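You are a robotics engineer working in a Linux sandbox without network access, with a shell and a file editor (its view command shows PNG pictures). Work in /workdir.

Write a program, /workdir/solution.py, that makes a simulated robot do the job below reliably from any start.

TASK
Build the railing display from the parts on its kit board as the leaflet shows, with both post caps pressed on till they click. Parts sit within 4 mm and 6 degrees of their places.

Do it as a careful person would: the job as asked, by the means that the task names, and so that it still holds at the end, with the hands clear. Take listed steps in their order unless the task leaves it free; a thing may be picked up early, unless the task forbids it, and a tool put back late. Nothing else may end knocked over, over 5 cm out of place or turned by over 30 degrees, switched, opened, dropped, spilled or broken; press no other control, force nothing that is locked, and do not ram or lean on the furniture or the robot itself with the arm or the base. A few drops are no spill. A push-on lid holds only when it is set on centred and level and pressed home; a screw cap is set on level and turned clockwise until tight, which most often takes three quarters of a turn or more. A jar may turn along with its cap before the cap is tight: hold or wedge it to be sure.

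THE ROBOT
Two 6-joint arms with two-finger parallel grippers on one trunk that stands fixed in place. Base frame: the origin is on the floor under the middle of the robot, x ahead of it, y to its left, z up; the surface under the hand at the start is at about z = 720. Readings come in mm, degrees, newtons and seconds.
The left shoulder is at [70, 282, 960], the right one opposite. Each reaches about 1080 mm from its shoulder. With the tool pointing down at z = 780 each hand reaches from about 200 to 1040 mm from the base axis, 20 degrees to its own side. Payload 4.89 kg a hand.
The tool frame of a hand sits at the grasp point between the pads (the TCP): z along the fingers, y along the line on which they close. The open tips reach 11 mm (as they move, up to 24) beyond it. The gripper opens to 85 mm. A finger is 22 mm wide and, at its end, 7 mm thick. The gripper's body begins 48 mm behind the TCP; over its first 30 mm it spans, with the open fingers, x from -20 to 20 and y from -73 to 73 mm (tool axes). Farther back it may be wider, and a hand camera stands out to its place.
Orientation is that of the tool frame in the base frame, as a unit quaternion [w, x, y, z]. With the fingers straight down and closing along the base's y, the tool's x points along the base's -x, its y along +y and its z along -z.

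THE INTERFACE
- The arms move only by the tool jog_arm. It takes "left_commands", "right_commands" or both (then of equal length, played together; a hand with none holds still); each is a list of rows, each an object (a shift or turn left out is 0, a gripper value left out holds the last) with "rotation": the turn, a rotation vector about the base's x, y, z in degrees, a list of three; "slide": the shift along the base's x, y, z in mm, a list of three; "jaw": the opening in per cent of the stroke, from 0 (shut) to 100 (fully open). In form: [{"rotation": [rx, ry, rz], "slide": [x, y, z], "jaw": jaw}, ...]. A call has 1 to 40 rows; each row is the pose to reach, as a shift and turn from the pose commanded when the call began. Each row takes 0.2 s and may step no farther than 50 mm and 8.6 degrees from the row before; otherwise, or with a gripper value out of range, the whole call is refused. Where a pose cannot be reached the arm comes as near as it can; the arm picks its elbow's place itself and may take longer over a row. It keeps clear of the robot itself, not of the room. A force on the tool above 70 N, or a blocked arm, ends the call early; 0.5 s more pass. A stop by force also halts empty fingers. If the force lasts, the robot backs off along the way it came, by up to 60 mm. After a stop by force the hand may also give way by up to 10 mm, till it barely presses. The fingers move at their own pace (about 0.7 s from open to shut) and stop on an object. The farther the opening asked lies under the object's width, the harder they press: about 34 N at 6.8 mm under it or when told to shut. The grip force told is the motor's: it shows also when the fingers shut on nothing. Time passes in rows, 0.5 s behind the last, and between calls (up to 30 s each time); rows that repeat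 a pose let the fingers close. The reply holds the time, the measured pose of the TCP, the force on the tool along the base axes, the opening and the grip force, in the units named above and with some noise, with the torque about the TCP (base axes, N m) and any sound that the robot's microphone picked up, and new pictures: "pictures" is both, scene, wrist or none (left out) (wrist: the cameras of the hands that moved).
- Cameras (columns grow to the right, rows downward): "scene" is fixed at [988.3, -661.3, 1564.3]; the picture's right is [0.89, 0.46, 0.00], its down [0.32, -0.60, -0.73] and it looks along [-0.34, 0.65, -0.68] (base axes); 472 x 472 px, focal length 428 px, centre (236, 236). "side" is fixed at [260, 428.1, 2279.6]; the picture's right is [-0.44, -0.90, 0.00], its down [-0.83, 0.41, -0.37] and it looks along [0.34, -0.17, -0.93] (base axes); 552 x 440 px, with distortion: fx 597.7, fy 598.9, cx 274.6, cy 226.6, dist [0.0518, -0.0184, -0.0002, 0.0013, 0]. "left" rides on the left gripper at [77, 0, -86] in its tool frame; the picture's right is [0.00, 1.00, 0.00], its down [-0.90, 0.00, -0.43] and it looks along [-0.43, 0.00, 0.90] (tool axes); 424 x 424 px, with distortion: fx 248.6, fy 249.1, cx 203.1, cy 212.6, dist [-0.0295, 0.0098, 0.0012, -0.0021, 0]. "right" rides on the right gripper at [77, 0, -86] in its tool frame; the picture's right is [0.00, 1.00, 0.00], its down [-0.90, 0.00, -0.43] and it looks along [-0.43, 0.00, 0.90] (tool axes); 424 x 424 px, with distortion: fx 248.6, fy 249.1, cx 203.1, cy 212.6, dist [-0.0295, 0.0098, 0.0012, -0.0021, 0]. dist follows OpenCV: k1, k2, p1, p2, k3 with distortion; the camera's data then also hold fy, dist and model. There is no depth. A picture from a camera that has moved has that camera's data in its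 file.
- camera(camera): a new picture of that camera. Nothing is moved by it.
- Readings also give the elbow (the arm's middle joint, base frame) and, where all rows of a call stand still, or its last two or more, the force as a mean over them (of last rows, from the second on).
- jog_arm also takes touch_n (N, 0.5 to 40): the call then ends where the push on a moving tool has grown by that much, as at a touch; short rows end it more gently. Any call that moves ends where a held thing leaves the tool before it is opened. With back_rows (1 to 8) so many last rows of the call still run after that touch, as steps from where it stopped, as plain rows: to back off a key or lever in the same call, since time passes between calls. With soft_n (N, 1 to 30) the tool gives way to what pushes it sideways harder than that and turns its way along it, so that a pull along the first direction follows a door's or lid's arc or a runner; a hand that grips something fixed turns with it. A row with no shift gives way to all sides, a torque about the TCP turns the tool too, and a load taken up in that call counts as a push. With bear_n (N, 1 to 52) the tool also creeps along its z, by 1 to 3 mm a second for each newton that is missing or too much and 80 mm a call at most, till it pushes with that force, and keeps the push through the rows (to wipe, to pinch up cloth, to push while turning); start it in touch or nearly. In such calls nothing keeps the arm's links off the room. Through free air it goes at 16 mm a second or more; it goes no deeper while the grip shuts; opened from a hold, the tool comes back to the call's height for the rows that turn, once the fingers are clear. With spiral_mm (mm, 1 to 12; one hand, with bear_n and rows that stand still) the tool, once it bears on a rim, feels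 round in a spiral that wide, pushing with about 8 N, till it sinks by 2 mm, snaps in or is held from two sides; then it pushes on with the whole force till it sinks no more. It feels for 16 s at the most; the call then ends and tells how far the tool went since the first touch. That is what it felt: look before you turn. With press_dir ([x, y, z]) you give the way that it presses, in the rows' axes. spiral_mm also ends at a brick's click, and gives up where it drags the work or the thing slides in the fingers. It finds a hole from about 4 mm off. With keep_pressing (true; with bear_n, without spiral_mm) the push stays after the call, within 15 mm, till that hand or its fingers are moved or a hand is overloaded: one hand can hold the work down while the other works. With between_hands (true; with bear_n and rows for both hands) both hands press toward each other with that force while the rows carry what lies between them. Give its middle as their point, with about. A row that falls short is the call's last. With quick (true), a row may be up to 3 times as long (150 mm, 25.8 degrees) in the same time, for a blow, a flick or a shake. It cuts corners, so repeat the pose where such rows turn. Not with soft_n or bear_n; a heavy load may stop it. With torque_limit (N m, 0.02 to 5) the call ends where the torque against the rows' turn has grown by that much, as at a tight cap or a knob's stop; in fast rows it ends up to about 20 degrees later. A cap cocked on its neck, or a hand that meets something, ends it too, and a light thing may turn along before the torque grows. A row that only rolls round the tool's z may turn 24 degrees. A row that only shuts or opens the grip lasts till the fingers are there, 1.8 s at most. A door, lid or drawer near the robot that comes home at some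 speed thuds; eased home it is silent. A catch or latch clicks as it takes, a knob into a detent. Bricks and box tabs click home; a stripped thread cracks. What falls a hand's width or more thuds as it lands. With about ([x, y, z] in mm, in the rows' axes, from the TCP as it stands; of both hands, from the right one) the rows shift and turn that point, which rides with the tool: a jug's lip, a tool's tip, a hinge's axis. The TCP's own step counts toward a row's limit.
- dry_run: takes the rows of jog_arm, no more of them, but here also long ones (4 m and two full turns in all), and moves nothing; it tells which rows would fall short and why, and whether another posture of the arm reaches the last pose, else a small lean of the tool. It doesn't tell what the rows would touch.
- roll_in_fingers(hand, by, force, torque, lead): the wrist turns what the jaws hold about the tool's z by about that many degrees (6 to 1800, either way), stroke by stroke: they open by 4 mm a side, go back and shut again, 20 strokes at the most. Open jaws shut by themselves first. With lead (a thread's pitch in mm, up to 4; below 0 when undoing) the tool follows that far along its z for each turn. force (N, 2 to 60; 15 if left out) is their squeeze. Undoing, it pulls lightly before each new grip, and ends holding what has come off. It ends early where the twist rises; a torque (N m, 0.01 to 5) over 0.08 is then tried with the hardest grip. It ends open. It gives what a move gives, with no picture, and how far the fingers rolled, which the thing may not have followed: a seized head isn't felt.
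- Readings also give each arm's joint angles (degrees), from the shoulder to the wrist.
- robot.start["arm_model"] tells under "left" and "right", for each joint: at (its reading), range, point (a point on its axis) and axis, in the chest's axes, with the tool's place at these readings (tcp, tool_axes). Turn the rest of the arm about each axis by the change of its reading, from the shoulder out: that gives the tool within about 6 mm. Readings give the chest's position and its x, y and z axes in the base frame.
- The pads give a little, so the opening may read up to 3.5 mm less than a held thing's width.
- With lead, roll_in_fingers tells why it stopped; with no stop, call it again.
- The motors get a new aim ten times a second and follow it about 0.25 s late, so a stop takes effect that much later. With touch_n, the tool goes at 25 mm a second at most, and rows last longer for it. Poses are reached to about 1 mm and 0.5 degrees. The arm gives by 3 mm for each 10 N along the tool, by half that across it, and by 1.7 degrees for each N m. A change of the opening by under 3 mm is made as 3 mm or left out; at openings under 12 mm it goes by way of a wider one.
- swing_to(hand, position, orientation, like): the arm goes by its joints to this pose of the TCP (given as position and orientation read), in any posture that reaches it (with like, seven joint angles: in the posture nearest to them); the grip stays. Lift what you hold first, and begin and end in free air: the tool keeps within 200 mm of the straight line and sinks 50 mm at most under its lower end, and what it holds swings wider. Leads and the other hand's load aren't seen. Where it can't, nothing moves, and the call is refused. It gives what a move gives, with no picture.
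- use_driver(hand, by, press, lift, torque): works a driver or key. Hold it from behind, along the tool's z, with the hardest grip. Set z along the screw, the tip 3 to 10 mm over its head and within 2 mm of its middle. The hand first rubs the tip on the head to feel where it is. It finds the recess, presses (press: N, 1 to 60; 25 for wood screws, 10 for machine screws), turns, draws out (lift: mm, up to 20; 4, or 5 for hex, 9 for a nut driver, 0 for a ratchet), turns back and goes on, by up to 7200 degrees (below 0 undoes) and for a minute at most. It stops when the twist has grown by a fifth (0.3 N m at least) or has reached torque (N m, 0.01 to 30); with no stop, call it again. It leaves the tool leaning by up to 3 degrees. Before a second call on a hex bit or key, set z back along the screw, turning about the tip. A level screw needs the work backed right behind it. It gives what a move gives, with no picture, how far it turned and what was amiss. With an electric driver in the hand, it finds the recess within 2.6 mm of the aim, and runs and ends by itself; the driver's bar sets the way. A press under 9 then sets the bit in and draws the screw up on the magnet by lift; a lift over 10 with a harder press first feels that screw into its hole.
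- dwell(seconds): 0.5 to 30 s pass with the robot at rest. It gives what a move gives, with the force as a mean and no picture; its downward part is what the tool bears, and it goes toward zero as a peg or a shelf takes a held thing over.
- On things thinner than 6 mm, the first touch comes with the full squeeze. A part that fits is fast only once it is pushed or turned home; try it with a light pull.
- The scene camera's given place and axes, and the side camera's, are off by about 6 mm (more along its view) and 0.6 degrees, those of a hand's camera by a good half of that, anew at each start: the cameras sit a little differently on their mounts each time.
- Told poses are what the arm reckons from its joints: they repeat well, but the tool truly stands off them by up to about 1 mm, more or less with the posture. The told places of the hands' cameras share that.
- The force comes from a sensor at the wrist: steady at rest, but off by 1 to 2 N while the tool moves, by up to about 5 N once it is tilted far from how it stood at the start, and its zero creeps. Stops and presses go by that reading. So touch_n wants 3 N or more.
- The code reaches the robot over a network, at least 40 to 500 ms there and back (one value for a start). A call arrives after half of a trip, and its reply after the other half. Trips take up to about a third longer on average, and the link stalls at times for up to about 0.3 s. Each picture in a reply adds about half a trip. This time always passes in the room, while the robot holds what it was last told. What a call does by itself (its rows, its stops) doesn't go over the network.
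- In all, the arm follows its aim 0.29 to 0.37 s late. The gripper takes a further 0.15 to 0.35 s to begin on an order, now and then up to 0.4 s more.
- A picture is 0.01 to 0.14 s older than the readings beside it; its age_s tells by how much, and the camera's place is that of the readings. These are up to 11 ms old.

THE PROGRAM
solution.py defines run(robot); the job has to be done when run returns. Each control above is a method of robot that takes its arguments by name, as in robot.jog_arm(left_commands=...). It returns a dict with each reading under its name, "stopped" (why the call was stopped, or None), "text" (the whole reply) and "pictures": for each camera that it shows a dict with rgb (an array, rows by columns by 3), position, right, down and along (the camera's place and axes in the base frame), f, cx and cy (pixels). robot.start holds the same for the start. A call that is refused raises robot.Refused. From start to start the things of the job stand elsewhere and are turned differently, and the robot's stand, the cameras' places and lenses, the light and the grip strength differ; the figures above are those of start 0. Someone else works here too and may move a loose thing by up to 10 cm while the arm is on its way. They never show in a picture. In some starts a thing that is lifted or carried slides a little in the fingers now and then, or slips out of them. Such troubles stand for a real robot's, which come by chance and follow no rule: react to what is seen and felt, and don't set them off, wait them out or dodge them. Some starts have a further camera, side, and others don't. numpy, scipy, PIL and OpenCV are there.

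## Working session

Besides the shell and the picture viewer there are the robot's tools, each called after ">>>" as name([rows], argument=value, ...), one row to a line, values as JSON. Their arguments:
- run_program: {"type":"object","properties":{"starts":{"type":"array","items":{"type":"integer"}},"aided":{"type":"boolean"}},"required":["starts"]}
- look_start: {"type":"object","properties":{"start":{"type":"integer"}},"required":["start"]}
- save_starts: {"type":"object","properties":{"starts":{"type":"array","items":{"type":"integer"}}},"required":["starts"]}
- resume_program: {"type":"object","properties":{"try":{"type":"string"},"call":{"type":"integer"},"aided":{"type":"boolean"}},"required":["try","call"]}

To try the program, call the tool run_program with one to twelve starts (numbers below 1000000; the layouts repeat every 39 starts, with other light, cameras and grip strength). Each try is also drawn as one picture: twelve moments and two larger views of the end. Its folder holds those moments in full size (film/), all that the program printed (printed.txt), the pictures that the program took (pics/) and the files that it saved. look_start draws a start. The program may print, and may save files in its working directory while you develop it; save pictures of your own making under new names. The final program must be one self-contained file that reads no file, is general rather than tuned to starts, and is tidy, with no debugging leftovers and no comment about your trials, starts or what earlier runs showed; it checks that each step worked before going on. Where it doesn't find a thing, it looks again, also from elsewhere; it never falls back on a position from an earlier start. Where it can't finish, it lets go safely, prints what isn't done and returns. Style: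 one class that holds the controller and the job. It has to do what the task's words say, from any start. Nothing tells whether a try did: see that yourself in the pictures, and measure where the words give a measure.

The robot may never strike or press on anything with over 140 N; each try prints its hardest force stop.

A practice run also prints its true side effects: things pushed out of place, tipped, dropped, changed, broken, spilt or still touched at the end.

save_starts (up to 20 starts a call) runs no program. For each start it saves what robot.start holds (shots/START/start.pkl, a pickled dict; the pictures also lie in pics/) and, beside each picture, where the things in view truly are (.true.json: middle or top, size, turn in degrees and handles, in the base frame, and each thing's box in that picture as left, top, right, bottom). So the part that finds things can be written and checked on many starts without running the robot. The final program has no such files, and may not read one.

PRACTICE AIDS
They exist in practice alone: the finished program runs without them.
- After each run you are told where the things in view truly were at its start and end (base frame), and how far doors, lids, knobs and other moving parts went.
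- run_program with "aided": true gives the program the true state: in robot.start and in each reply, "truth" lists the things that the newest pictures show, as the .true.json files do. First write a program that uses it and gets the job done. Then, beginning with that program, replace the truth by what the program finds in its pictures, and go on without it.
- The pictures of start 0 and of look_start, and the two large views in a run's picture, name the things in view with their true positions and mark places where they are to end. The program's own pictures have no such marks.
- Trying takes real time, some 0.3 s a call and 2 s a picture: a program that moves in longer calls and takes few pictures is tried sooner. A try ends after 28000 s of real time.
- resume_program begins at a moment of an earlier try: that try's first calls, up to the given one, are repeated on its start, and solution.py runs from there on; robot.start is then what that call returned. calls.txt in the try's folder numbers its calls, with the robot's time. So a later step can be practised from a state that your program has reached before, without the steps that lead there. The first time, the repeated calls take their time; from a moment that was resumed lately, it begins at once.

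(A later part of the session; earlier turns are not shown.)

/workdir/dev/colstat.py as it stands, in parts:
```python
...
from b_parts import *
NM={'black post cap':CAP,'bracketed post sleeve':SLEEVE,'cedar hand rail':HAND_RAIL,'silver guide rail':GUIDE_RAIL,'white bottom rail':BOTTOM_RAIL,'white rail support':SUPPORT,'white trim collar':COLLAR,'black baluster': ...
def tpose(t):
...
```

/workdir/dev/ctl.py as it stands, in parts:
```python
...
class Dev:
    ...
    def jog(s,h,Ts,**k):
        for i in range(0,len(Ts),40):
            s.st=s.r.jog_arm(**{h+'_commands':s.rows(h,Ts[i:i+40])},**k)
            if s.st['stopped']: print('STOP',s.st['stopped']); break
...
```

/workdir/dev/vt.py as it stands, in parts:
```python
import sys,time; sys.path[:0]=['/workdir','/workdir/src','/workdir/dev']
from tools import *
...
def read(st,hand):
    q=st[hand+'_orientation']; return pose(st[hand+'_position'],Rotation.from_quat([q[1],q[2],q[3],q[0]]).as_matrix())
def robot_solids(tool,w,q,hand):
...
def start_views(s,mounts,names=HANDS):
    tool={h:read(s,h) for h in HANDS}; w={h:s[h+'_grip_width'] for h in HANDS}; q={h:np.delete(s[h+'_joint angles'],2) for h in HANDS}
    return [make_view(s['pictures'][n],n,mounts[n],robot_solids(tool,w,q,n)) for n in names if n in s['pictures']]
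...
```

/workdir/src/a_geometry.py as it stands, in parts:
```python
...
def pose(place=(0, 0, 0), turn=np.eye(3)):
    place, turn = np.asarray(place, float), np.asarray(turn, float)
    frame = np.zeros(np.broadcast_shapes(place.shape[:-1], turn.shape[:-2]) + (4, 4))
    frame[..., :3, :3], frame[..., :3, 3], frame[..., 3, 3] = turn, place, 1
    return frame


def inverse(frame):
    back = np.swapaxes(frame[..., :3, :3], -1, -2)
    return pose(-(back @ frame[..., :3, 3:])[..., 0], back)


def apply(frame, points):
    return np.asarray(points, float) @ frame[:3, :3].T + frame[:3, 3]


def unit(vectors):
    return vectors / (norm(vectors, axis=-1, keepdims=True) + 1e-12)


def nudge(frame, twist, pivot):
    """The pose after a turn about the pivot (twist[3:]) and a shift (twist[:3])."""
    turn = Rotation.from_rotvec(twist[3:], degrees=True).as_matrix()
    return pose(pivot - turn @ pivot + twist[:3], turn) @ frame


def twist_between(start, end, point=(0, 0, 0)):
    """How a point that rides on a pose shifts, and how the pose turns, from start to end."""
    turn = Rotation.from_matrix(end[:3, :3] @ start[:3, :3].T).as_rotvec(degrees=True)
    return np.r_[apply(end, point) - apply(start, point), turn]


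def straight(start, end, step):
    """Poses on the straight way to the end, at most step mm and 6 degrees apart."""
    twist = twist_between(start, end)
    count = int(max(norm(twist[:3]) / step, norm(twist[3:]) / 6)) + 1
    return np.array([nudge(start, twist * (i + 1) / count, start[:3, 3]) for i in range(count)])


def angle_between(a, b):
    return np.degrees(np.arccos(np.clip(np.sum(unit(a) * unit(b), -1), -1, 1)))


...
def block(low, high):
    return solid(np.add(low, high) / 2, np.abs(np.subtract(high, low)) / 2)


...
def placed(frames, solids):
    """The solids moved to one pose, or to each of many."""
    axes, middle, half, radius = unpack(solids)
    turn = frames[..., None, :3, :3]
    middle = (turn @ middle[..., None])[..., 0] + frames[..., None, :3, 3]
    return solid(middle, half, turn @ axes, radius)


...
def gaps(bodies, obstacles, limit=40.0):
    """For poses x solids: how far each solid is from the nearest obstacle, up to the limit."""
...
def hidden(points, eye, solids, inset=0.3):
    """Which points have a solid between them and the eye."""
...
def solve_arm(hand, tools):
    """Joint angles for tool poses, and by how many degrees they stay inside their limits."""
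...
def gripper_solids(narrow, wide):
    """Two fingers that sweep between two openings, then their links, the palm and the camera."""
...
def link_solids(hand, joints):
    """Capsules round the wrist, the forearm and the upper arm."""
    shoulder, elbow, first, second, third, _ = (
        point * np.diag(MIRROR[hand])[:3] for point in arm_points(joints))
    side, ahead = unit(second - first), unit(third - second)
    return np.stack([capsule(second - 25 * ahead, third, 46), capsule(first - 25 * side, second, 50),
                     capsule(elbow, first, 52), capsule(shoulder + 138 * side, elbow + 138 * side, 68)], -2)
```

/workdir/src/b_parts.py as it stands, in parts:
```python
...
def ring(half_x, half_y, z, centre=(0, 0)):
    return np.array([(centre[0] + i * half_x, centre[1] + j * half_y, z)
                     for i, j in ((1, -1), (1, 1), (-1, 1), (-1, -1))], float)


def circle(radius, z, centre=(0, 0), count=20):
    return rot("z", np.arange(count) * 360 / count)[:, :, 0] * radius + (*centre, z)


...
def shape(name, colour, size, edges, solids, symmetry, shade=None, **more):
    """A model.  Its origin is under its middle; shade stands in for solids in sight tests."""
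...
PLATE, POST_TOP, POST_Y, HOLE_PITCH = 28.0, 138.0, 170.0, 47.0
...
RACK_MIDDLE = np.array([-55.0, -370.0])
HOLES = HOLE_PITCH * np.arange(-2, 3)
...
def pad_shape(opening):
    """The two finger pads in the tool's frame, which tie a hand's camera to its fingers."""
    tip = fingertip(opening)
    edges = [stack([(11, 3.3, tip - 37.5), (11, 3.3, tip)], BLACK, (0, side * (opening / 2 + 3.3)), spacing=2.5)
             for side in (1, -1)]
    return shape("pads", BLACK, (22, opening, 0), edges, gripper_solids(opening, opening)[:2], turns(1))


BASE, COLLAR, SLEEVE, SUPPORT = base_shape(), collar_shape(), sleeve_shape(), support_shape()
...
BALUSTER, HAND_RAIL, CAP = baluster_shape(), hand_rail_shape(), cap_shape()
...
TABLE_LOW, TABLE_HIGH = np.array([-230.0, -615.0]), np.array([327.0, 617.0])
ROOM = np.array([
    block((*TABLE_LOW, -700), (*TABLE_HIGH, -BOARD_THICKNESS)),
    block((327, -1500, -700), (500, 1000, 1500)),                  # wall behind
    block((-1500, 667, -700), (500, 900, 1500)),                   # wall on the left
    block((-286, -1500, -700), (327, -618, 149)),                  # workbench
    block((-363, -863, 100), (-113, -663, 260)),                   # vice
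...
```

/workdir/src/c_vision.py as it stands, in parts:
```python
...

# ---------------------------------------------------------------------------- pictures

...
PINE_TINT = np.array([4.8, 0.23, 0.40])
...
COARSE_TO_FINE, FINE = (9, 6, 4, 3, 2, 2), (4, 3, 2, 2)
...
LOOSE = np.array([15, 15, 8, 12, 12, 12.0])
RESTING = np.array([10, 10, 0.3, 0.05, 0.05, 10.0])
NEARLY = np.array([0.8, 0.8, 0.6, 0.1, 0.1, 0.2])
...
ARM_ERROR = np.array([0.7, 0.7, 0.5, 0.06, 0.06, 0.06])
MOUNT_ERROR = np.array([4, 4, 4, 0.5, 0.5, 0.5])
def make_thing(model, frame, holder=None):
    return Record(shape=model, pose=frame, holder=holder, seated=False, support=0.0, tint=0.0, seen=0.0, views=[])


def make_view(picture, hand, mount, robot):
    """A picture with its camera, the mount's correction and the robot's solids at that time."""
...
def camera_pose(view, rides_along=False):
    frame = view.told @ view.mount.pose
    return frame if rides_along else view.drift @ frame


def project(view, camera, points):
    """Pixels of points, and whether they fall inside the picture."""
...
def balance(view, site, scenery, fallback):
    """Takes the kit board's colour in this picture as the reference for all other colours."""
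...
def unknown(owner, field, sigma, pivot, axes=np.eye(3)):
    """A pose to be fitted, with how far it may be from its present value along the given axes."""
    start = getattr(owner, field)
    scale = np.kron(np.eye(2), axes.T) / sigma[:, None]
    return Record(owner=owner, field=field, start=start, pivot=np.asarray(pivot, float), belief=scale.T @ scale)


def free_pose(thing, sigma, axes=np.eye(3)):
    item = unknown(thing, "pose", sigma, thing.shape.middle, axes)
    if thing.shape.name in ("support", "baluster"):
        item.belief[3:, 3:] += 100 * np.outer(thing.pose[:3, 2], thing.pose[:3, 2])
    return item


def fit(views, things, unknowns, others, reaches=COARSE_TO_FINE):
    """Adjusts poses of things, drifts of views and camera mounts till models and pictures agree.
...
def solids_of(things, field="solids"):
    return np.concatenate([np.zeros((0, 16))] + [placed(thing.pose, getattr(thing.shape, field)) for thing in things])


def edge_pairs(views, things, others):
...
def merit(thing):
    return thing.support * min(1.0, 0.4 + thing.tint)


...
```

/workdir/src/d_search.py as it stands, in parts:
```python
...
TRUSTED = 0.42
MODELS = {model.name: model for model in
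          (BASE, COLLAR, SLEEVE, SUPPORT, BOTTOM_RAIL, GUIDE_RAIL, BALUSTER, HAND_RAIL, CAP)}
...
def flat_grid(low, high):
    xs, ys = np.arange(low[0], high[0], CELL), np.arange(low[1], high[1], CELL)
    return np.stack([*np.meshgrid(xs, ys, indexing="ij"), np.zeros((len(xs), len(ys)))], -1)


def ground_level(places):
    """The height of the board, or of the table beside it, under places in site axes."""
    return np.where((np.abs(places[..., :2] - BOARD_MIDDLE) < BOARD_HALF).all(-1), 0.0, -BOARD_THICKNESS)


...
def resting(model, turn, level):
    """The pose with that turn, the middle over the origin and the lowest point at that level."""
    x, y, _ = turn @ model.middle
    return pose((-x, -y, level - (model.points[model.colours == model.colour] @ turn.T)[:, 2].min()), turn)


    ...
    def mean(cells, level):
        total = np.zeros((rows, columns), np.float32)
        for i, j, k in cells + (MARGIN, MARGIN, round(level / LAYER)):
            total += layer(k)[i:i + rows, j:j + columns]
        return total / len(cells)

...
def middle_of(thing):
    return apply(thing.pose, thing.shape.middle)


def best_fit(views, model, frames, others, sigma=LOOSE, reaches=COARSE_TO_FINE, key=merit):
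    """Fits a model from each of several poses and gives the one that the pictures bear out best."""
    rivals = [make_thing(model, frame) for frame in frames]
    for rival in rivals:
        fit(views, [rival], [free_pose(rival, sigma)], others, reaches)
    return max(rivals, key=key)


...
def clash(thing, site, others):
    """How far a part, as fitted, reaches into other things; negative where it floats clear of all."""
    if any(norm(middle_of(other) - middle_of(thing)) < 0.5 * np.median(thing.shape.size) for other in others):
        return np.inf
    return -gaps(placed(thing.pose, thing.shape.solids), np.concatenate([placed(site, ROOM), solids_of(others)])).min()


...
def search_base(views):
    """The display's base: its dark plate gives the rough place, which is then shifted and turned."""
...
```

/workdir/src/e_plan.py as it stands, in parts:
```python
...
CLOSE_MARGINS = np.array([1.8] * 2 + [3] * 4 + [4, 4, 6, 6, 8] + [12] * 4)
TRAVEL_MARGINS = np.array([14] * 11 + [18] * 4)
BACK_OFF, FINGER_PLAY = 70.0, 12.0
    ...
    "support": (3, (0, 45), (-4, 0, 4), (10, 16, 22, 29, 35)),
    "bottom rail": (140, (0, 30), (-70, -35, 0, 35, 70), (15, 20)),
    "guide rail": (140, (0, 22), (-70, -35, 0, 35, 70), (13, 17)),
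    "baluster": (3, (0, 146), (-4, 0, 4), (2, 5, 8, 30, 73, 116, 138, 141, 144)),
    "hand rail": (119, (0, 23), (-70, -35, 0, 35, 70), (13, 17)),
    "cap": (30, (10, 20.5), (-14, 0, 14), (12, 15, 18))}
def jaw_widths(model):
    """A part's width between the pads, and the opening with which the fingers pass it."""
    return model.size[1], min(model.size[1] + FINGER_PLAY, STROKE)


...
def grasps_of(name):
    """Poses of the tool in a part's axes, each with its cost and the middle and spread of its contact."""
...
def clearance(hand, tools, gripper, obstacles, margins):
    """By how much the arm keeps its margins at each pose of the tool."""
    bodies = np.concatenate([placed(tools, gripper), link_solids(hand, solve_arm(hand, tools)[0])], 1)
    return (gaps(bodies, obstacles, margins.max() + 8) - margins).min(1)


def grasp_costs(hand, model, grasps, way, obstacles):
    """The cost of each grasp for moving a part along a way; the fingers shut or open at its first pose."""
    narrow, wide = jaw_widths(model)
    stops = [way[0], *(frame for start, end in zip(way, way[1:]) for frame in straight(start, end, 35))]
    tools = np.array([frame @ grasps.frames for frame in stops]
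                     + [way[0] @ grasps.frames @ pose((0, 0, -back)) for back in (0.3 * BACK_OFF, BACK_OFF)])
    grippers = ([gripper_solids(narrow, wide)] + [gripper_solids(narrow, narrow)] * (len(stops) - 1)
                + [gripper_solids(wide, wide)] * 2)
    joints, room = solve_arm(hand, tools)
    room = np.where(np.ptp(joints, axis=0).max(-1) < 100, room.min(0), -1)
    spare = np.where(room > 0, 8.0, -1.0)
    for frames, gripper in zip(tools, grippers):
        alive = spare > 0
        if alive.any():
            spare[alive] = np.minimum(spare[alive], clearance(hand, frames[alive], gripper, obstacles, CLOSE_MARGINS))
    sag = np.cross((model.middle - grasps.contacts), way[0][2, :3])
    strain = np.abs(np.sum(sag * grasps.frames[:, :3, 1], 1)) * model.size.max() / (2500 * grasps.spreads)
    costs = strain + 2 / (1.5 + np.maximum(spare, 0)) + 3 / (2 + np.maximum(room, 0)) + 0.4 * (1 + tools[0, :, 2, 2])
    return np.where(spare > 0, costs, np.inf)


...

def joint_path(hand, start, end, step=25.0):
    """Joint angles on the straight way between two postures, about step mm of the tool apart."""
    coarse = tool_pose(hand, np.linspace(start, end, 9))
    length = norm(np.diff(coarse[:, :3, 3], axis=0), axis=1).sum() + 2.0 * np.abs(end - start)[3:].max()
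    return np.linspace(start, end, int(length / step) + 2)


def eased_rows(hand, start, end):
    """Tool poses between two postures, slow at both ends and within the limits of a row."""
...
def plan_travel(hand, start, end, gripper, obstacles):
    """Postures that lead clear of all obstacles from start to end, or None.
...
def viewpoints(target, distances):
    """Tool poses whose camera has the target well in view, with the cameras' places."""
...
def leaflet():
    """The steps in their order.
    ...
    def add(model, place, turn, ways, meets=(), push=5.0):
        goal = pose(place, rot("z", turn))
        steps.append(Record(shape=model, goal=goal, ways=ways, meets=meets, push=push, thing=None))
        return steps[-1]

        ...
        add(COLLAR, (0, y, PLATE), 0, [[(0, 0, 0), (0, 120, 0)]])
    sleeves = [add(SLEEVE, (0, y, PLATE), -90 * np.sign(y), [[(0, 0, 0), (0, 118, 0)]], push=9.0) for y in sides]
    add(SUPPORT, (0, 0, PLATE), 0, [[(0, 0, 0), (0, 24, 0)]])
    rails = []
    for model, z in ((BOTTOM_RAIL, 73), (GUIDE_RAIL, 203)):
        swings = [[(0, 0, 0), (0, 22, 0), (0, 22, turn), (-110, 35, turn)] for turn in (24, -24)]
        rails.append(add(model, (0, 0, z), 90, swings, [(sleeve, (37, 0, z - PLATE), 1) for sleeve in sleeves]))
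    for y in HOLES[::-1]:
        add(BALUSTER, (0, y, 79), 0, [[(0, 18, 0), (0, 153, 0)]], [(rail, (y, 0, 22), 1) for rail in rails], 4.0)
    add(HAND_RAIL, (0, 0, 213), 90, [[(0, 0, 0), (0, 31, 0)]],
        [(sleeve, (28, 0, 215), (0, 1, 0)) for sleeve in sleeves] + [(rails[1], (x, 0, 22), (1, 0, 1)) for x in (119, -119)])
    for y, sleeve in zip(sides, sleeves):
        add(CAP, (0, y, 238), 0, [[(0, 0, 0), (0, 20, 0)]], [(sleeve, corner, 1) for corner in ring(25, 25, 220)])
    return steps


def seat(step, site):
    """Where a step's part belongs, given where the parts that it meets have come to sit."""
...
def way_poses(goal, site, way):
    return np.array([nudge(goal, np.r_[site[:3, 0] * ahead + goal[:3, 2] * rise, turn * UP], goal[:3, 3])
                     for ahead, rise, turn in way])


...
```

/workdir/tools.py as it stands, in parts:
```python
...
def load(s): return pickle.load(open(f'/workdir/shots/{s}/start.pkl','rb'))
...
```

```bash
cd /workdir; python - <<'EOF'
p='/workdir/src/e_plan.py'; s=open(p).read()
s=s.replace('(-70, -35, 0, 35, 70), (15, 20))','(-70, -35, 0, 35, 70), (15, 20, 24))').replace('(-70, -35, 0, 35, 70), (13, 17))','(-70, -35, 0, 35, 70), (13, 17, 23))')
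old=s[s.index('def grasp_costs'):s.index('def joint_path')]
new='''def way_costs(hand, model, frames, way, obstacles, slack):
    """What it costs the arm to move a part along a way; the fingers shut or open at its first pose."""
    narrow, wide = jaw_widths(model)
    stops = [way[0], *(frame for start, end in zip(way, way[1:]) for frame in straight(start, end, 35))]
    checks = [(stop, 0, (narrow, narrow)) for stop in stops[:0:-1]]
    checks = [(way[0], 0, (narrow, wide)), *checks, *((way[0], share * BACK_OFF, (wide, wide)) for share in (0.3, 1))]
    first, room = solve_arm(hand, way[0] @ frames)
    alive = np.nonzero(room > -4 * slack)[0]
    for stop, back, _ in checks[1:]:
        joints, more = solve_arm(hand, stop @ frames[alive] @ pose((0, 0, -back)))
        room[alive] = np.where(np.abs(joints - first[alive]).max(1) < 90, np.minimum(room[alive], more), -90)
        alive = alive[room[alive] > -4 * slack]
    spare = np.full(len(frames), 8.0)
    for stop, back, openings in checks:
        tools = stop @ frames[alive] @ pose((0, 0, -back))
        spare[alive] = np.minimum(spare[alive], clearance(hand, tools, gripper_solids(*openings), obstacles, CLOSE_MARGINS))
        alive = alive[spare[alive] > -slack]
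    costs = np.full(len(frames), np.inf)
    costs[alive] = (2 / (1.5 + spare[alive]) + 3 / (2 + np.maximum(room[alive], 0))
                    + 0.4 * (1 + frames[alive, :3, 2] @ way[0][2, :3]))
    return costs


def grasp_costs(hand, model, grasps, ways, obstacles, flips=False, slack=0.0):
    """For each grasp the least cost over the ways and the part's equal turns, with that way and turn.

    A part is stood on its head only where flips are allowed, and then unwillingly.
    """
    twins = model.symmetry[(model.symmetry[:, 2, 2] > 0) | flips]
    frames = (twins[:, None] @ grasps.frames).reshape(-1, 4, 4)
    arms = np.einsum("tij,nj->tni", twins[:, :3, :3], model.middle - grasps.contacts).reshape(-1, 3)
    costs = []
    for way in ways:
        sag = np.abs(np.sum(np.cross(arms, way[0][2, :3]) * frames[:, :3, 1], 1)).reshape(len(twins), -1)
        costs.append(way_costs(hand, model, frames, way, obstacles, slack).reshape(len(twins), -1)
                     + sag * model.size.max() / (2500 * grasps.spreads) + 1.5 * (twins[:, 2, 2:3] < 0)
                     + 0.04 * way[0][2, 3] - 0.04 * min(other[0][2, 3] for other in ways))
    costs = np.concatenate(costs)
    way, twin = np.divmod(costs.argmin(0), len(twins))
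    return Record(costs=costs.min(0), way=way, twin=twins[twin])


def lifted(frame):
    """The way straight up from a pose."""
    return np.array([frame, pose(45 * UP) @ frame])


def stages(model, site, obstacles):
    """Free and flat places within the arms' reach, with the poses in which a part can wait there."""
    stands = [np.eye(3)]
    if model is SLEEVE:
        stands += [rot("x", 180), rot("x", 90), rot("x", -90), rot("y", -90)]
    elif model is BALUSTER:
        stands = [rot("x", 90)]
    grid = flat_grid((-200, -540), (70, 540))[::4, ::4].reshape(-1, 3)
    frames = []
    for stand in stands:
        for heading in rot("z", np.arange(0, 360 / min(len(model.symmetry), 4) if stand[2, 2] > 0.5 else 360, 30)):
            stance = resting(model, heading @ stand, 0)
            corners = grid[:, None] + 1.1 * apply(stance, ring(*model.size[:2] / 2, 0).tolist()
                                                  + ring(*model.size[:2] / 2, model.size[2]).tolist())
            levels = np.where((np.abs(corners[..., :2]) < BASE.size[:2] / 2).all(2), PLATE, ground_level(corners))
            flat = (np.ptp(levels, axis=1) == 0) & (corners[..., 0] > TABLE_LOW[0] + 15).all(1)
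            places = site @ pose(grid[flat] + levels[flat, :1] * UP) @ stance
            places = places[gaps(placed(pose(25 * UP) @ places, model.solids), obstacles, 25).min(1) > 23]
            places = places[gaps(placed(places, model.solids), obstacles, 1).min(1) > -1]
            for y in (-330, -90, 330) if stand is stands[0] else (-200,):
                if len(places):
                    frames.append(places[norm(places[:, :3, 3] - apply(site, (-90, y, 0)), axis=1).argmin()])
    return frames


'''
s=s.replace(old,new)
s=s.replace("[[(0, 18, 0), (0, 153, 0)]]","[[(0, rise, 0), (0, 153, 0)] for rise in (14, 19, 26)]")
open(p,'w').write(s)
EOF
cat > src/f_job.py <<'EOF'
from e_plan import *  # BUILD


# ---------------------------------------------------------------------------- the job

PARKED = {"left": pose((520, 450, 1100), DOWN), "right": pose((480, -400, 1150), DOWN)}
# Where the hands look from: the TCP in site axes, its heading and its forward pitch.
SURVEY = {"left": [(-90, -100, 340, -35, 15), (-140, 130, 340, 0, 0), (-70, 170, 330, 45, 20), (-10, 390, 330, 70, 0),
                   (-130, 480, 330, 0, 0), (-50, 510, 320, -70, 5)],
          "right": [(-140, -480, 380, 0, 0), (-90, -400, 380, -70, 5), (-60, -530, 380, 75, 0), (10, -420, 360, 10, 20),
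                    (-130, -230, 350, 0, 5), (-40, -170, 350, 20, 30)]}
IN_HAND = np.array([6, 0.8, 6, 0.6, 7, 0.6])
ATTEMPTS, EXCHANGE_COST = 8, 3.0


class RailingBuilder:
    """Drives the arms and the cameras through the steps of the leaflet."""

    def __init__(self, robot):
        self.robot, self.reading = robot, robot.start
        self.mounts = {camera: Record(pose=np.eye(4)) for camera in (*HANDS, "scene")}
        self.pine = dict.fromkeys(self.mounts, PINE_TINT)
        self.steps, self.base, self.things = leaflet(), None, []
        self.load, self.grip = dict.fromkeys(HANDS), dict.fromkeys(HANDS)

    # ------------------------------------------------------------------------ where things are

    @property
    def site(self):
        return self.base.pose

    def tool(self, hand):
        w, x, y, z = self.reading[hand + "_orientation"]
        return pose(self.reading[hand + "_position"], Rotation.from_quat([x, y, z, w]).as_matrix())

    def joints(self, hand):
        return np.delete(self.reading[hand + "_joint angles"], 2)

    def opening(self, hand):
        return float(np.clip(self.reading[hand + "_grip_width"], 0, STROKE))

    def gripper(self, hand):
        return gripper_solids(self.opening(hand), self.opening(hand))

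    def arm(self, hand):
        return np.concatenate([placed(self.tool(hand), self.gripper(hand)), link_solids(hand, self.joints(hand))])

    def others(self, *excepted):
        """The base, and after it all parts but the given ones."""
        return [self.base] + [thing for thing in self.things if not any(thing is other for other in excepted)]

    def scenery(self, *excepted):
        return np.concatenate([placed(self.site, ROOM), solids_of(self.others(*excepted))])

    def obstacles(self, hand):
        """All that a hand must keep clear of, with extra room round the other arm."""
        arm = self.arm(OTHER[hand])
        arm[:, 15] += 15
        return np.concatenate([self.scenery(self.load[hand]), arm])

    def loose(self, model=None):
        return [thing for thing in self.things
                if not thing.seated and not thing.holder and (model is None or thing.shape is model)]

    def missing(self):
        names = [step.shape.name for step in self.steps]
        for thing in self.things:
            names.remove(thing.shape.name)
        return [MODELS[name] for name in names]

    def forget(self, thing):
        self.things = self.others(thing)[1:]

    # ------------------------------------------------------------------------ moving

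    def jog(self, hand, rows, **options):
        """One call of the arm; afterwards the load is where the hand is, unless it has been lost."""
        self.reading = self.robot.jog_arm(**{hand + "_commands": rows}, **options)
        thing = self.load[hand]
        if thing:
            thing.pose = self.tool(hand) @ self.grip[hand]
            if self.opening(hand) < thing.shape.size[1] - 6:
                self.load[hand] = None
                self.forget(thing)
                raise RuntimeError(f"the {thing.shape.name} slipped out of the fingers")
        return self.reading["stopped"]

    def play(self, hand, tools, **options):
        """Takes the tool through the poses and tells why it stopped short, if it did."""
        for first in range(0, len(tools), 40):
            twists = [twist_between(self.tool(hand), tool).tolist() for tool in tools[first:first + 40]]
            stopped = self.jog(hand, [{"slide": twist[:3], "rotation": twist[3:]} for twist in twists], **options)
            if stopped:
                return stopped
        return None

    def slide(self, hand, tool, step=20, **options):
        return self.play(hand, straight(self.tool(hand), tool, step), **options)

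    def set_jaw(self, hand, opening):
        self.jog(hand, [{"jaw": 100 * opening / STROKE}])

    def route(self, hand, tool, more=np.zeros((0, 16))):
        joints, room = solve_arm(hand, tool)
        body = self.gripper(hand)
        if self.load[hand]:
            body = np.concatenate([body, placed(self.grip[hand], self.load[hand].shape.solids)])
        obstacles = np.concatenate([self.obstacles(hand), more])
        return plan_travel(hand, self.joints(hand), joints, body, obstacles) if room > -8 else None

    def follow(self, hand, route):
        if route is None:
            raise RuntimeError(f"there is no clear way for the {hand} hand")
        rows = np.concatenate([eased_rows(hand, start, end) for start, end in zip(route, route[1:])])
        stopped = self.play(hand, rows)
        if not stopped and norm(twist_between(self.tool(hand), rows[-1])) > 2.5:
            stopped = self.slide(hand, rows[-1])
        if stopped or norm(twist_between(self.tool(hand), rows[-1])) > 5:
            raise RuntimeError(f"the {hand} hand fell short: {stopped}")

    def travel(self, hand, tool):
        self.follow(hand, self.route(hand, tool))

    def park(self, hand):
        if norm(twist_between(self.tool(hand), PARKED[hand])) > 10:
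            self.travel(hand, PARKED[hand])

    # ------------------------------------------------------------------------ looking

    def view(self, camera, picture=None):
        """A new picture, ready for fitting."""
        picture = picture or self.robot.camera(camera=camera)["pictures"][camera]
        robot = np.concatenate([self.arm(hand)[:8 if hand == camera else None] for hand in HANDS])
        view = make_view(picture, camera, self.mounts[camera], robot)
        if self.base:
            balance(view, self.site, solids_of(self.others(), "shade"), self.pine[camera])
            self.pine[camera] = view.pine
        return view

    def look_at(self, hand, points, distance, apart, more=np.zeros((0, 16))):
        """Moves a free hand to where its camera sees the points, and not along the directions in apart."""
        target = points.mean(0)
        tools, eyes = viewpoints(target, distance + np.array([0, 70, 150]))
        joints, room = solve_arm(hand, tools)
        tools, eyes, joints = tools[room > 5], eyes[room > 5], joints[room > 5]
        obstacles = np.concatenate([self.obstacles(hand), more])
        free = clearance(hand, tools, self.gripper(hand), obstacles, TRAVEL_MARGINS + 12) > 0
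        tools, eyes, joints = tools[free], eyes[free], joints[free]
        screens = np.concatenate([solids_of(self.others(), "shade"), placed(self.site, ROOM), self.arm(OTHER[hand])])
        rays = unit(target - eyes)
        costs = (3 * np.mean([hidden(eyes, point, screens) for point in points], 0) + norm(eyes - target, axis=1) / 250
                 + np.abs(joints - self.joints(hand)).max(1) / 250 + np.abs(angle_between(rays, -UP) - 40) / 60
                 + sum(np.maximum(rays @ unit(ray), 0) ** 4 for ray in apart))
        for best in costs.argsort()[:4]:
            route = self.route(hand, tools[best], more[:0])
            if route:
                self.follow(hand, route)
                return self.view(hand)
        return None

    def find_base(self):
        """Finds the base in the first pictures or, failing that, with the hands held out elsewhere."""
        views = [self.view(camera, self.robot.start["pictures"].get(camera)) for camera in self.mounts]
        for place in ((640, 230, 1130), (640, 430, 1130), (560, 60, 1150), None):
            base = search_base(views)
            if base.support > 0.55:
                self.base = base
                return
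            if place:
                self.slide("left", pose(place, DOWN), 30)
                views = [self.view(camera) for camera in self.mounts]
        raise RuntimeError("the display's base is nowhere to be seen")

    def survey(self, shift=(0, 0, 0), turn=0):
        """Pictures of the whole table from both hands, which stay above all that may stand on it."""
        unseen = placed(self.site, block((*TABLE_LOW, 0), (*TABLE_HIGH, 245))[None])
        views = []
        for hand in HANDS:
            self.park(OTHER[hand])
            self.set_jaw(hand, STROKE)
            for *place, heading, pitch in SURVEY[hand]:
                tool = self.site @ pose(np.add(place, shift), rot("z", heading + turn) @ rot("y", -pitch) @ DOWN)
                homeward = unit((np.diag(MIRROR[hand])[:3] * SHOULDER - tool[:3, 3]) * (1, 1, 0))
                tools = pose(np.outer(np.arange(0, 400, 10), homeward)) @ tool
                tool = tools[(solve_arm(hand, tools)[1] > 6).argmax()]
                route = self.route(hand, tool, unseen) or self.route(hand, tool)
                if route:
                    self.follow(hand, route)
                    pads = make_thing(pad_shape(self.opening(hand)), self.tool(hand))
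                    views.append(self.view(hand))
                    views[-1].pads, pads.views = pads, views[-1:]
        return views

    def calibrate(self, views, reaches):
        """Fits the base, the parts and the cameras' mounts together."""
        unknowns = [free_pose(self.base, RESTING * (1, 1, 5, 1, 1, 1))]
        unknowns += [free_pose(thing, LOOSE) for thing in self.things]
        errors = [unknown(self.mounts[hand], "pose", MOUNT_ERROR, (0, 0, 0)) for hand in HANDS]
        errors += [unknown(view, "drift", ARM_ERROR, view.told[:3, 3]) for view in views]
        for error in errors:
            error.start = np.eye(4)
        fit(views, self.others() + [view.pads for view in views], unknowns + errors, [], reaches)

    def take_stock(self):
        """Finds the base and every part, and calibrates the hand cameras on them."""
        self.find_base()
        views = self.survey()
        self.calibrate(views, COARSE_TO_FINE)
        self.search(views)
        self.calibrate(views, FINE)
        if self.missing():
            self.find_missing()

    def search(self, views, **stretch):
        """Adds to the known parts those missing ones that the pictures show."""
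        for y in HOLES:
            if "baluster" in [model.name for model in self.missing()]:
                frame = self.site @ pose((*RACK_MIDDLE + (0, y), 0))
                thing = best_fit(views, BALUSTER, [frame], self.others(), np.array([2, 2, 0.5, 1, 1, 1]), FINE)
                if merit(thing) > 0.55 and thing.seen > 40 and clash(thing, self.site, self.things) < 30:
                    self.things.append(thing)
        self.things += search(self.missing(), views, self.site, self.others(), **stretch)

    def find_missing(self, near=None):
        """Looks for lost parts: first round the given place, then all over the table, from changing places."""
        if near is not None:
            spot = np.clip(apply(inverse(self.site), near)[:2], TABLE_LOW + 40, TABLE_HIGH - 40)
            points = apply(self.site, circle(90, 30, spot, 8))
            unseen = placed(self.site, block((*spot - 200, 0), (*spot + 200, 230))[None])
            hand = "left" if spot[1] > -200 else "right"
            self.park(OTHER[hand])
            self.set_jaw(hand, STROKE)
            views = []
            for _ in range(3):
                views += filter(None, [self.look_at(hand, points, 370, [view.told[:3, 2] for view in views], unseen)])
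            self.search(views, low=np.maximum(spot - 220, TABLE_LOW - 20), high=np.minimum(spot + 220, TABLE_HIGH))
        for shift, turn in (((30, -40, 0), 25), ((-30, 40, 20), -25)):
            if self.missing():
                views = self.survey(shift, turn)
                self.review(views)
                self.search(views)

    def review(self, views, sigma=np.array([2, 2, 1, 1.5, 1.5, 2])):
        """Fits the loose parts anew, and strikes off those that are no longer where they were."""
        gone = []
        for thing in self.loose():
            check = best_fit(views, thing.shape, [thing.pose], self.others(thing), sigma, (6, 4, 3, 2))
            if check.seen > 50 and merit(check) < 0.3:
                self.forget(thing)
                gone.append(thing)
            elif check.seen > 50 and merit(check) > TRUSTED:
                thing.pose = check.pose
        return gone

    def measure(self, views, thing, belief):
        """Fits a part together with the seated ones, so that errors of the arms and cameras cancel."""
        near = [other for other in self.others(thing)[1:] if other.seated]
        unknowns = [belief] + [free_pose(other, NEARLY) for other in near]
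        unknowns += [unknown(view, "drift", ARM_ERROR, view.told[:3, 3]) for view in views]
        fit(views, [thing, self.base, *near], unknowns, self.others(thing, *near)[1:], FINE)

    def measure_grip(self, hand, views):
        """Finds out how the load sits in the fingers."""
        thing, tool = self.load[hand], self.tool(hand)
        others = self.others(thing)

        def belief(item):
            return free_pose(item, IN_HAND, tool[:3, :3], apply(inverse(item.pose), tool[:3, 3] + 8 * tool[:3, 2]))

        def fitted(twist):
            rival = make_thing(thing.shape, tool @ nudge(self.grip[hand], np.array(twist, float), 8 * UP))
            fit(views, [rival], [belief(rival)], others)
            return rival

        best = fitted(np.zeros(6))
        if merit(best) < 0.55:
            slips = [(x, 0, z, 0, turn, 0) for x, z, turn in product((-8, 0, 8), (-8, 0, 8), (-24, -12, 0, 12, 24))]
            best = max([best, *map(fitted, slips)], key=evidence)
        if merit(best) > 0.35:
            thing.pose = best.pose
            self.measure(views, thing, belief(thing))
            self.grip[hand] = inverse(tool) @ thing.pose

    # ------------------------------------------------------------------------ choosing

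    def ways(self, step):
        return [way_poses(seat(step, self.site), self.site, way) for way in step.ways]

    def stage_values(self, step, obstacles):
        """Places to set a part down, what each costs to go on from, and what each grasp costs to go on with."""
        model, grasps = step.shape, grasps_of(step.shape.name)
        frames = stages(model, self.site, obstacles)
        onward = np.array([grasp_costs(hand, model, grasps, self.ways(step), obstacles, True).costs for hand in HANDS])
        table = np.array([[grasp_costs(hand, model, grasps, [lifted(frame)], obstacles).costs for hand in HANDS]
                          for frame in frames]).reshape(len(frames), *onward.shape)
        for _ in range(3):
            values = (table + grasps.costs + onward).min((1, 2)) + EXCHANGE_COST
            onward = np.minimum(onward, (table + values[:, None, None]).min(0, initial=np.inf))
        return frames, values, onward

    def choose_pick(self, step):
        """The part, the hand and the grasp that do a step most easily, with set-downs only where needed."""
        model, grasps = step.shape, grasps_of(step.shape.name)
        picks = [(thing, index, grasp_costs(hand, model, grasps, [lifted(thing.pose)], self.scenery(thing)))
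                 for thing in self.loose(model) for index, hand in enumerate(HANDS)]
        obstacles = self.scenery(*self.loose(model))

        def cheapest(onward):
            totals = np.array([pick.costs + grasps.costs + onward[index] + index for _, index, pick in picks])
            row, grasp = np.unravel_index(totals.argmin(), totals.shape)
            thing, index, pick = picks[row]
            return totals.min(), thing, HANDS[index], pick.twin[grasp] @ grasps.frames[grasp]

        cost, *choice = cheapest([grasp_costs(hand, model, grasps, self.ways(step), obstacles, True).costs for hand in HANDS])
        if cost == np.inf:
            cost, *choice = cheapest(self.stage_values(step, self.scenery())[2])
        if cost == np.inf:
            raise RuntimeError(f"no hand can take the {model.name} where it lies")
        return choice

    def present_costs(self, hand, ways, flips):
        """The cost of taking the load along the best of the ways as it is held, and that way's poses."""
        thing, frame = self.load[hand], inverse(self.grip[hand])
        grasp = Record(frames=frame[None], contacts=frame[None, :3, 3], spreads=np.array([9.0]))
        rating = grasp_costs(hand, thing.shape, grasp, ways, self.scenery(thing), flips, 1.2)
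        return rating.costs[0], ways[rating.way[0]], rating.twin[0]

    # ------------------------------------------------------------------------ handling

    def pick(self, thing, hand, grasp):
        """Takes a part, after a last look at it, and lifts it."""
        narrow, wide = jaw_widths(thing.shape)
        back = pose((0, 0, -BACK_OFF))
        self.park(OTHER[hand])
        self.set_jaw(hand, wide)
        self.travel(hand, thing.pose @ grasp @ back)
        gone = self.review([self.view(hand)])
        if gone:
            self.find_missing(middle_of(gone[0]))
            raise RuntimeError(f"the {gone[0].shape.name} had been moved")
        tool = thing.pose @ grasp
        self.slide(hand, tool @ pose((0, 0, -BACK_OFF + 15)))
        if self.slide(hand, tool, 5, touch_n=6):
            self.slide(hand, tool @ back)
            raise RuntimeError(f"the fingers met something on their way to the {thing.shape.name}")
        self.set_jaw(hand, narrow - 10 if narrow > 22 else 0)
        if not -4.5 < self.opening(hand) - narrow < 3:
            self.set_jaw(hand, wide)
            self.slide(hand, tool @ back)
            self.forget(thing)
            self.find_missing(middle_of(thing))
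            raise RuntimeError(f"the fingers missed the {thing.shape.name}")
        self.load[hand], self.grip[hand], thing.holder, thing.seated = thing, inverse(grasp), hand, False
        self.slide(hand, pose(45 * UP) @ self.tool(hand), 10)
        self.measure_grip(hand, [self.view(hand)])

    def carry(self, hand, frame, step=20, **options):
        """Moves the load straight to a pose."""
        path = straight(self.load[hand].pose, frame, step)
        return self.play(hand, path @ inverse(self.grip[hand]), **options)

    def release(self, hand):
        thing = self.load[hand]
        self.load[hand] = thing.holder = None
        self.set_jaw(hand, jaw_widths(thing.shape)[1])
        self.slide(hand, self.tool(hand) @ pose((0, 0, -BACK_OFF)), 12)

    def relabel(self, hand, twin):
        """Swaps the load's axes for an equal set, so that it has to go to the way's poses themselves."""
        self.grip[hand] = self.grip[hand] @ inverse(twin)
        self.load[hand].pose = self.tool(hand) @ self.grip[hand]

    def set_down(self, hand, step):
        """Puts the load where a better grasp can take it."""
        thing = self.load[hand]
        frames, values, _ = self.stage_values(step, self.scenery(thing))
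        options = [self.present_costs(hand, [lifted(frame)], False) for frame in frames]
        totals = values + [option[0] for option in options]
        if not np.isfinite(totals).any():
            raise RuntimeError(f"there is no place to set the {thing.shape.name} down")
        _, (frame, above), twin = options[totals.argmin()]
        self.relabel(hand, twin)
        self.travel(hand, above @ inverse(self.grip[hand]))
        self.measure_grip(hand, [self.view(hand)])
        self.carry(hand, pose(8 * UP) @ frame)
        self.carry(hand, pose(-3 * UP) @ frame, 1.5, touch_n=4)
        self.release(hand)
        thing.pose = frame

    def lower(self, hand, step, start, end):
        """Lowers the load by touch, slowly at both ends, and tells how far above the end it stays."""
        length = norm(start[:3, 3] - end[:3, 3])
        heights = [length]
        while heights[-1] > -1.5:
            heights.append(heights[-1] - (1.8 if heights[-1] < 5 or heights[-1] > length - 14 else 5))
        frames = end @ pose(np.outer(heights[1:], UP))
        self.play(hand, frames @ inverse(self.grip[hand]), touch_n=step.push)
        return (self.load[hand].pose[:3, 3] - end[:3, 3]) @ end[:3, 2]

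    def insert(self, hand, step, way):
        """Takes the load along its way into its place, watched by the other hand."""
        thing, watcher = self.load[hand], OTHER[hand]
        index = next(i for i, other in enumerate(self.ways(step)) if np.allclose(other, way))
        self.travel(hand, way[-1] @ inverse(self.grip[hand]))
        tools = np.concatenate([way @ inverse(self.grip[hand]), [way[0] @ inverse(self.grip[hand]) @ pose((0, 0, -BACK_OFF))]])
        swept = np.concatenate([placed(tools, self.gripper(hand)), link_solids(hand, solve_arm(hand, tools)[0]),
                                placed(way, thing.shape.solids)], 1).reshape(-1, 16)
        swept[:, 15] += 15
        points = apply(way[1], ring(*thing.shape.size[:2] / 2, 0))
        points = np.concatenate([points, apply(way[0], ring(*thing.shape.size[:2] / 2, thing.shape.size[2] / 2))])
        own_ray = points.mean(0) - apply(tools[1], CAMERA_PLACE)
        watching = self.look_at(watcher, points, 130 + 0.6 * thing.shape.size.max(), [own_ray, -own_ray], swept)

        def look():
            return [self.view(camera) for camera in (hand, watcher) if watching or camera == hand]

        for stop in range(len(way) - 1, 0, -1):
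            if stop < len(way) - 1:
                self.carry(hand, way[stop], 12)
            self.measure_grip(hand, look())
            way = self.ways(step)[index]
            self.carry(hand, way[stop], 12)
        left = self.lower(hand, step, way[1], way[0])
        if left > 2.5:
            raise RuntimeError(f"the {thing.shape.name} is stuck {left:.1f} mm above its place")
        if step.shape is CAP:
            self.jog(hand, [{}] * 10, bear_n=36, press_dir=[0, 0, -1])
        self.release(hand)
        thing.pose, thing.seated, step.thing = seat(step, self.site), True, thing
        self.measure(look(), thing, free_pose(thing, np.array([2, 2, 3, 1.5, 1.5, 2])))

    def complete(self, step):
        for _ in range(ATTEMPTS):
            try:
                if not any(self.load.values()):
                    if not self.loose(step.shape):
                        self.find_missing()
                    self.pick(*self.choose_pick(step))
                hand = next(hand for hand in HANDS if self.load[hand])
                cost, way, twin = self.present_costs(hand, self.ways(step), True)
                if cost == np.inf:
                    self.set_down(hand, step)
                else:
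                    self.relabel(hand, twin)
                    self.insert(hand, step, way)
                    return
            except RuntimeError as trouble:
                print(f"{step.shape.name}: {trouble}")
                if any(self.load.values()):
                    raise
        raise RuntimeError(f"the {step.shape.name} could not be put in")

    def build(self):
        self.take_stock()
        for step in self.steps:
            self.complete(step)
        for hand in HANDS:
            self.park(hand)


def run(robot):
    RailingBuilder(robot).build()
EOF
python - <<'EOF'
p='/workdir/src/c_vision.py'; s=open(p).read()
s=s.replace('''def free_pose(thing, sigma, axes=np.eye(3)):
    item = unknown(thing, "pose", sigma, thing.shape.middle, axes)''','''def free_pose(thing, sigma, axes=np.eye(3), pivot=None):
    item = unknown(thing, "pose", sigma, thing.shape.middle if pivot is None else pivot, axes)''')
open(p,'w').write(s)
EOF
cat > build.py <<'EOF'
import glob,sys
out=''
for f in sorted(glob.glob('/workdir/src/?_*.py')):
    t=''.join(l for l in open(f) if not l.rstrip().endswith('# BUILD')).strip('\n')
    out+=t+'\n\n\n'
open(sys.argv[1] if len(sys.argv)>1 else '/workdir/solution.py','w').write(out.rstrip('\n')+'\n')
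EOF
cat > dev/dbg.py <<'EOF'
"""Development wrapper: logs, saves state."""
import os
os.environ.setdefault('OMP_NUM_THREADS','1'); os.environ.setdefault('OPENBLAS_NUM_THREADS','1')
import sys,time,pickle,traceback; sys.path[:0]=['/workdir','/workdir/src','/workdir/dev']
import f_job
from f_job import *
cv2.setNumThreads(1)
np.set_printoptions(precision=1,suppress=True,linewidth=200)
NM={'black post cap':'cap','bracketed post sleeve':'sleeve','cedar hand rail':'hand rail','silver guide rail':'guide rail','white bottom rail':'bottom rail','white rail support':'support','white trim collar':'collar','black baluster':'baluster'}
def log(*a):
    with open('log.txt','a') as f: print(*a,file=f)
class Tap:
    def __init__(s,r): s.r=r; s.start=r.start; s.Refused=r.Refused; s.n=0; s.truth=r.start.get('truth'); s.pics=[]; s.tape=[]
    def jog_arm(s,**k):
        rep=s.r.jog_arm(**k); s.n+=1; h='left' if 'left_commands' in k else 'right'; s.tape.append(('jog',k,{a:b for a,b in rep.items() if a!='truth'}))
        o={a:b for a,b in k.items() if 'commands' not in a}; rows=k[h+'_commands']
        extra=[l for l in rep['text'].split('\n') if not l.startswith(('left','right','t:','chest'))]
        log('   #%d t%.0f %s n%d %s%s p%s f%s w%.1f'%(s.n,rep['t'],h[0],len(rows),o or '',' jaw%.0f'%(rows[0]['jaw']*.85) if 'jaw' in rows[0] else '',np.array(rep[h+'_position']),np.array(rep[h+'_force']),rep[h+'_grip_width']),rep['stopped'] or '',' | '.join(extra)[:300])
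        return rep
    def camera(s,**k):
        rep=s.r.camera(**k); s.n+=1; s.truth=rep.get('truth'); s.tape.append(('cam',k,rep)); return rep
class Dbg(RailingBuilder):
    def __init__(s,r): super().__init__(Tap(r)); s.t0=time.time(); s.c0=time.process_time(); s.k=0
    def terr(s,th):
        T=[t for t in s.robot.truth or [] if NM.get(t['name'])==th.shape.name]
        if not T: return ''
        c=apply(th.pose,th.shape.middle+([9,0,0] if th.shape is SLEEVE else 0)); t=min(T,key=lambda t:norm(c-t['centre']))
        return 'vs truth %s yaw %.1f/%d tilt %.1f/%d'%(c-t['centre'],np.degrees(np.arctan2(th.pose[1,0],th.pose[0,0])),t['yaw'],angle_between(th.pose[:3,2],UP),t['tilt'])
    def desc(s,th): return '%s at %s sup %.2f tint %.2f seen %d %s'%(th.shape.name,apply(inverse(s.site),middle_of(th)),th.support,th.tint,th.seen,s.terr(th))
    def view(s,camera,picture=None):
        picture=picture or s.robot.camera(camera=camera)['pictures'][camera]
        v=super().view(camera,picture); v.rgb=picture['rgb']; v.n=s.robot.n; return v
    def overlay(s,views,tag):
        ims=[]
        for v in views:
            im=np.ascontiguousarray(cv2.resize((255*(v.rgb[:424,:424]/255.)**.75).astype(np.uint8),None,fx=1.5,fy=1.5,interpolation=cv2.INTER_CUBIC))
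            for _,t,e in edge_pairs([v],s.others(),[]):
                for p in (project(v,camera_pose(v),apply(t.pose,t.shape.points[e.index]))[0]+.5)*1.5: im[int(p[1]),int(p[0])]=(0,255,0) if not t.holder else (255,0,255)
            ims.append(im)
        while len(ims)>3 and len(ims)%3: ims.append(ims[0]*0)
        im=np.vstack([np.hstack(ims[j:j+3]) for j in range(0,len(ims),3)])
        cv2.imwrite('o%03d_%s.jpg'%(s.robot.n,tag),im[...,::-1],[1,92])
    def calibrate(s,views,reaches):
        super().calibrate(views,reaches)
        log('calib base',s.site[:3,3],'%.2f'%s.base.support,[twist_between(np.eye(4),s.mounts[h].pose) for h in HANDS],'pads %.2f'%np.mean([v.pads.support for v in views]))
    def search(s,views,**k):
        n=len(s.things); super().search(views,**k)
        for th in s.things[n:]: log('  found',s.desc(th))
        log('  missing',[m.name for m in s.missing()],'cpu %.0f'%(time.process_time()-s.c0)); s.overlay(views,'search')
    def measure(s,views,thing,belief):
        P=thing.pose; super().measure(views,thing,belief)
        log(' measure #%d'%s.robot.n,s.desc(thing),'drift',[twist_between(np.eye(4),v.drift,v.told[:3,3])[:3] for v in views]); s.overlay(views,thing.shape.name.split()[0])
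    def measure_grip(s,hand,views):
        g=s.grip[hand]; super().measure_grip(hand,views); log(' grip change',twist_between(g,s.grip[hand],apply(inverse(g),(0,0,8))))
    def review(s,views,**k):
        P={id(t):t.pose for t in s.loose()}; L=s.loose(); gone=super().review(views,**k)
        log(' review',[(t.shape.name[:3],twist_between(P[id(t)],t.pose,t.shape.middle)) for t in L if t.pose is not P[id(t)] and norm(twist_between(P[id(t)],t.pose,t.shape.middle))>1.2],'GONE' if gone else '',[t.shape.name for t in gone]); return gone
    def pick(s,thing,hand,grasp):
        log('PICK',hand,s.desc(thing),'grasp',grasp[:3,3],'z',(thing.pose@grasp)[:3,2],'x',(thing.pose@grasp)[:3,0]); super().pick(thing,hand,grasp)
    def set_down(s,*a): log('SETDOWN'); super().set_down(*a)
    def complete(s,step):
        log('=== STEP',step.shape.name,step.goal[:3,3],'call',s.robot.n,'real %.0f cpu %.0f'%(time.time()-s.t0,time.process_time()-s.c0)); super().complete(step)
def go(robot,fn=None):
    b=Dbg(robot)
    try: (fn or Dbg.build)(b)
    except Exception: print(traceback.format_exc()[-700:]); log(traceback.format_exc())
    log('END real %.0f cpu %.0f'%(time.time()-b.t0,time.process_time()-b.c0))
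    pickle.dump((robot.start,b.robot.tape),open('tape.pkl','wb'))
EOF
cat > solution.py <<'EOF'
import sys; sys.path.insert(0,'/workdir/dev')
from dbg import *
def run(robot): go(robot)
EOF
python -c "
import sys; sys.path.insert(0,'/workdir/dev')
import dbg"
```

```text
(no output)
```

>>> run_program(starts=[0], aided=true)

```text
start 0: the program ran to its end; ended at 99 s after 38 calls; force stops 0; side effects: railing skirt2 is still touched; picture: runs/007_start0/film.png
truly, at the start (base frame, mm): white trim collar middle [731.0, 506.0, 740.0], turned 125.0 degrees; bracketed post sleeve middle [879.0, -242.0, 841.0], turned 166.0 degrees; white trim collar middle [747.0, 663.0, 740.0], turned -27.0 degrees; bracketed post sleeve middle [748.0, -362.0, 830.0], turned 52.0 degrees; white rail support middle [897.0, 724.0, 742.0], turned 157.0 degrees; white bottom rail middle [628.0, 504.0, 746.0], turned -96.0 degrees; silver guide rail middle [663.0, 183.0, 742.0], turned -90.0 degrees; black baluster middle [758.0, -93.0, 804.0], turned -90.0 degrees; black baluster middle [758.0, -140.0, 804.0], turned -90.0 degrees; black baluster middle [758.0, -187.0, 804.0], turned -90.0 degrees; black baluster middle [758.0, -234.0, 804.0], turned -90.0 degrees; black baluster middle [758.0, -281.0, 804.0], turned -90.0 degrees; cedar hand rail middle [668.0, -137.0, 744.0], turned -90.0 degrees; black post cap middle [884.0, 460.0, 748.0], turned -85.0 degrees; black post cap middle [868.0, 568.0, 748.0], turned -85.0 degrees; railing display base middle [813.0, 183.0, 800.0], turned -90.0 degrees
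truly, at the end (base frame, mm): white trim collar middle [731.0, 506.0, 740.0], turned 125.0 degrees; bracketed post sleeve middle [879.0, -242.0, 841.0], turned 166.0 degrees; white trim collar middle [812.0, 351.0, 889.0], turned -90.0 degrees; bracketed post sleeve middle [748.0, -362.0, 830.0], turned 52.0 degrees; white rail support middle [897.0, 724.0, 742.0], turned 157.0 degrees; white bottom rail middle [628.0, 504.0, 746.0], turned -96.0 degrees; silver guide rail middle [663.0, 183.0, 742.0], turned -90.0 degrees; black baluster middle [758.0, -93.0, 804.0], turned -90.0 degrees; black baluster middle [758.0, -140.0, 804.0], turned -90.0 degrees; black baluster middle [758.0, -187.0, 804.0], turned -90.0 degrees; black baluster middle [758.0, -234.0, 804.0], turned -90.0 degrees; black baluster middle [758.0, -281.0, 804.0], turned -90.0 degrees; cedar hand rail middle [668.0, -137.0, 744.0], turned -90.0 degrees; black post cap middle [884.0, 460.0, 748.0], turned -85.0 degrees; black post cap middle [868.0, 568.0, 748.0], turned -85.0 degrees; railing display base middle [813.0, 183.0, 800.0], turned -90.0 degrees
truly, parts that move: vice jaw slides from 0 (shut) to 80 (open) mm: -0 at the start, -0 to -0 on the way, -0 at the end
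ob.py", line 445, in complete
    self.insert(hand, step, way)
    ~~~~~~~~~~~^^^^^^^^^^^^^^^^^
  File "/workdir/src/f_job.py", line 406, in insert
    swept = np.concatenate([placed(tools, self.gripper(hand)), link_solids(hand, solve_arm(hand, tools)[0]),
            ~~~~~~~~~~~~~~^^^^^^^^^^^^^^^^^^^^^^^^^^^^^^^^^^^^^^^^^^^^^^^^^^^^^^^^^^^^^^^^^^^^^^^^^^^^^^^^^^
                            placed(way, thing.shape.solids)], 1).reshape(-1, 16)
                            ^^^^^^^^^^^^^^^^^^^^^^^^^^^^^^^^^^^^
ValueError: all the input array dimensions except for the concatenation axis must match exactly, but along dimension 0, the array at index 0 has size 3 and the array at index 2 has size 2
```

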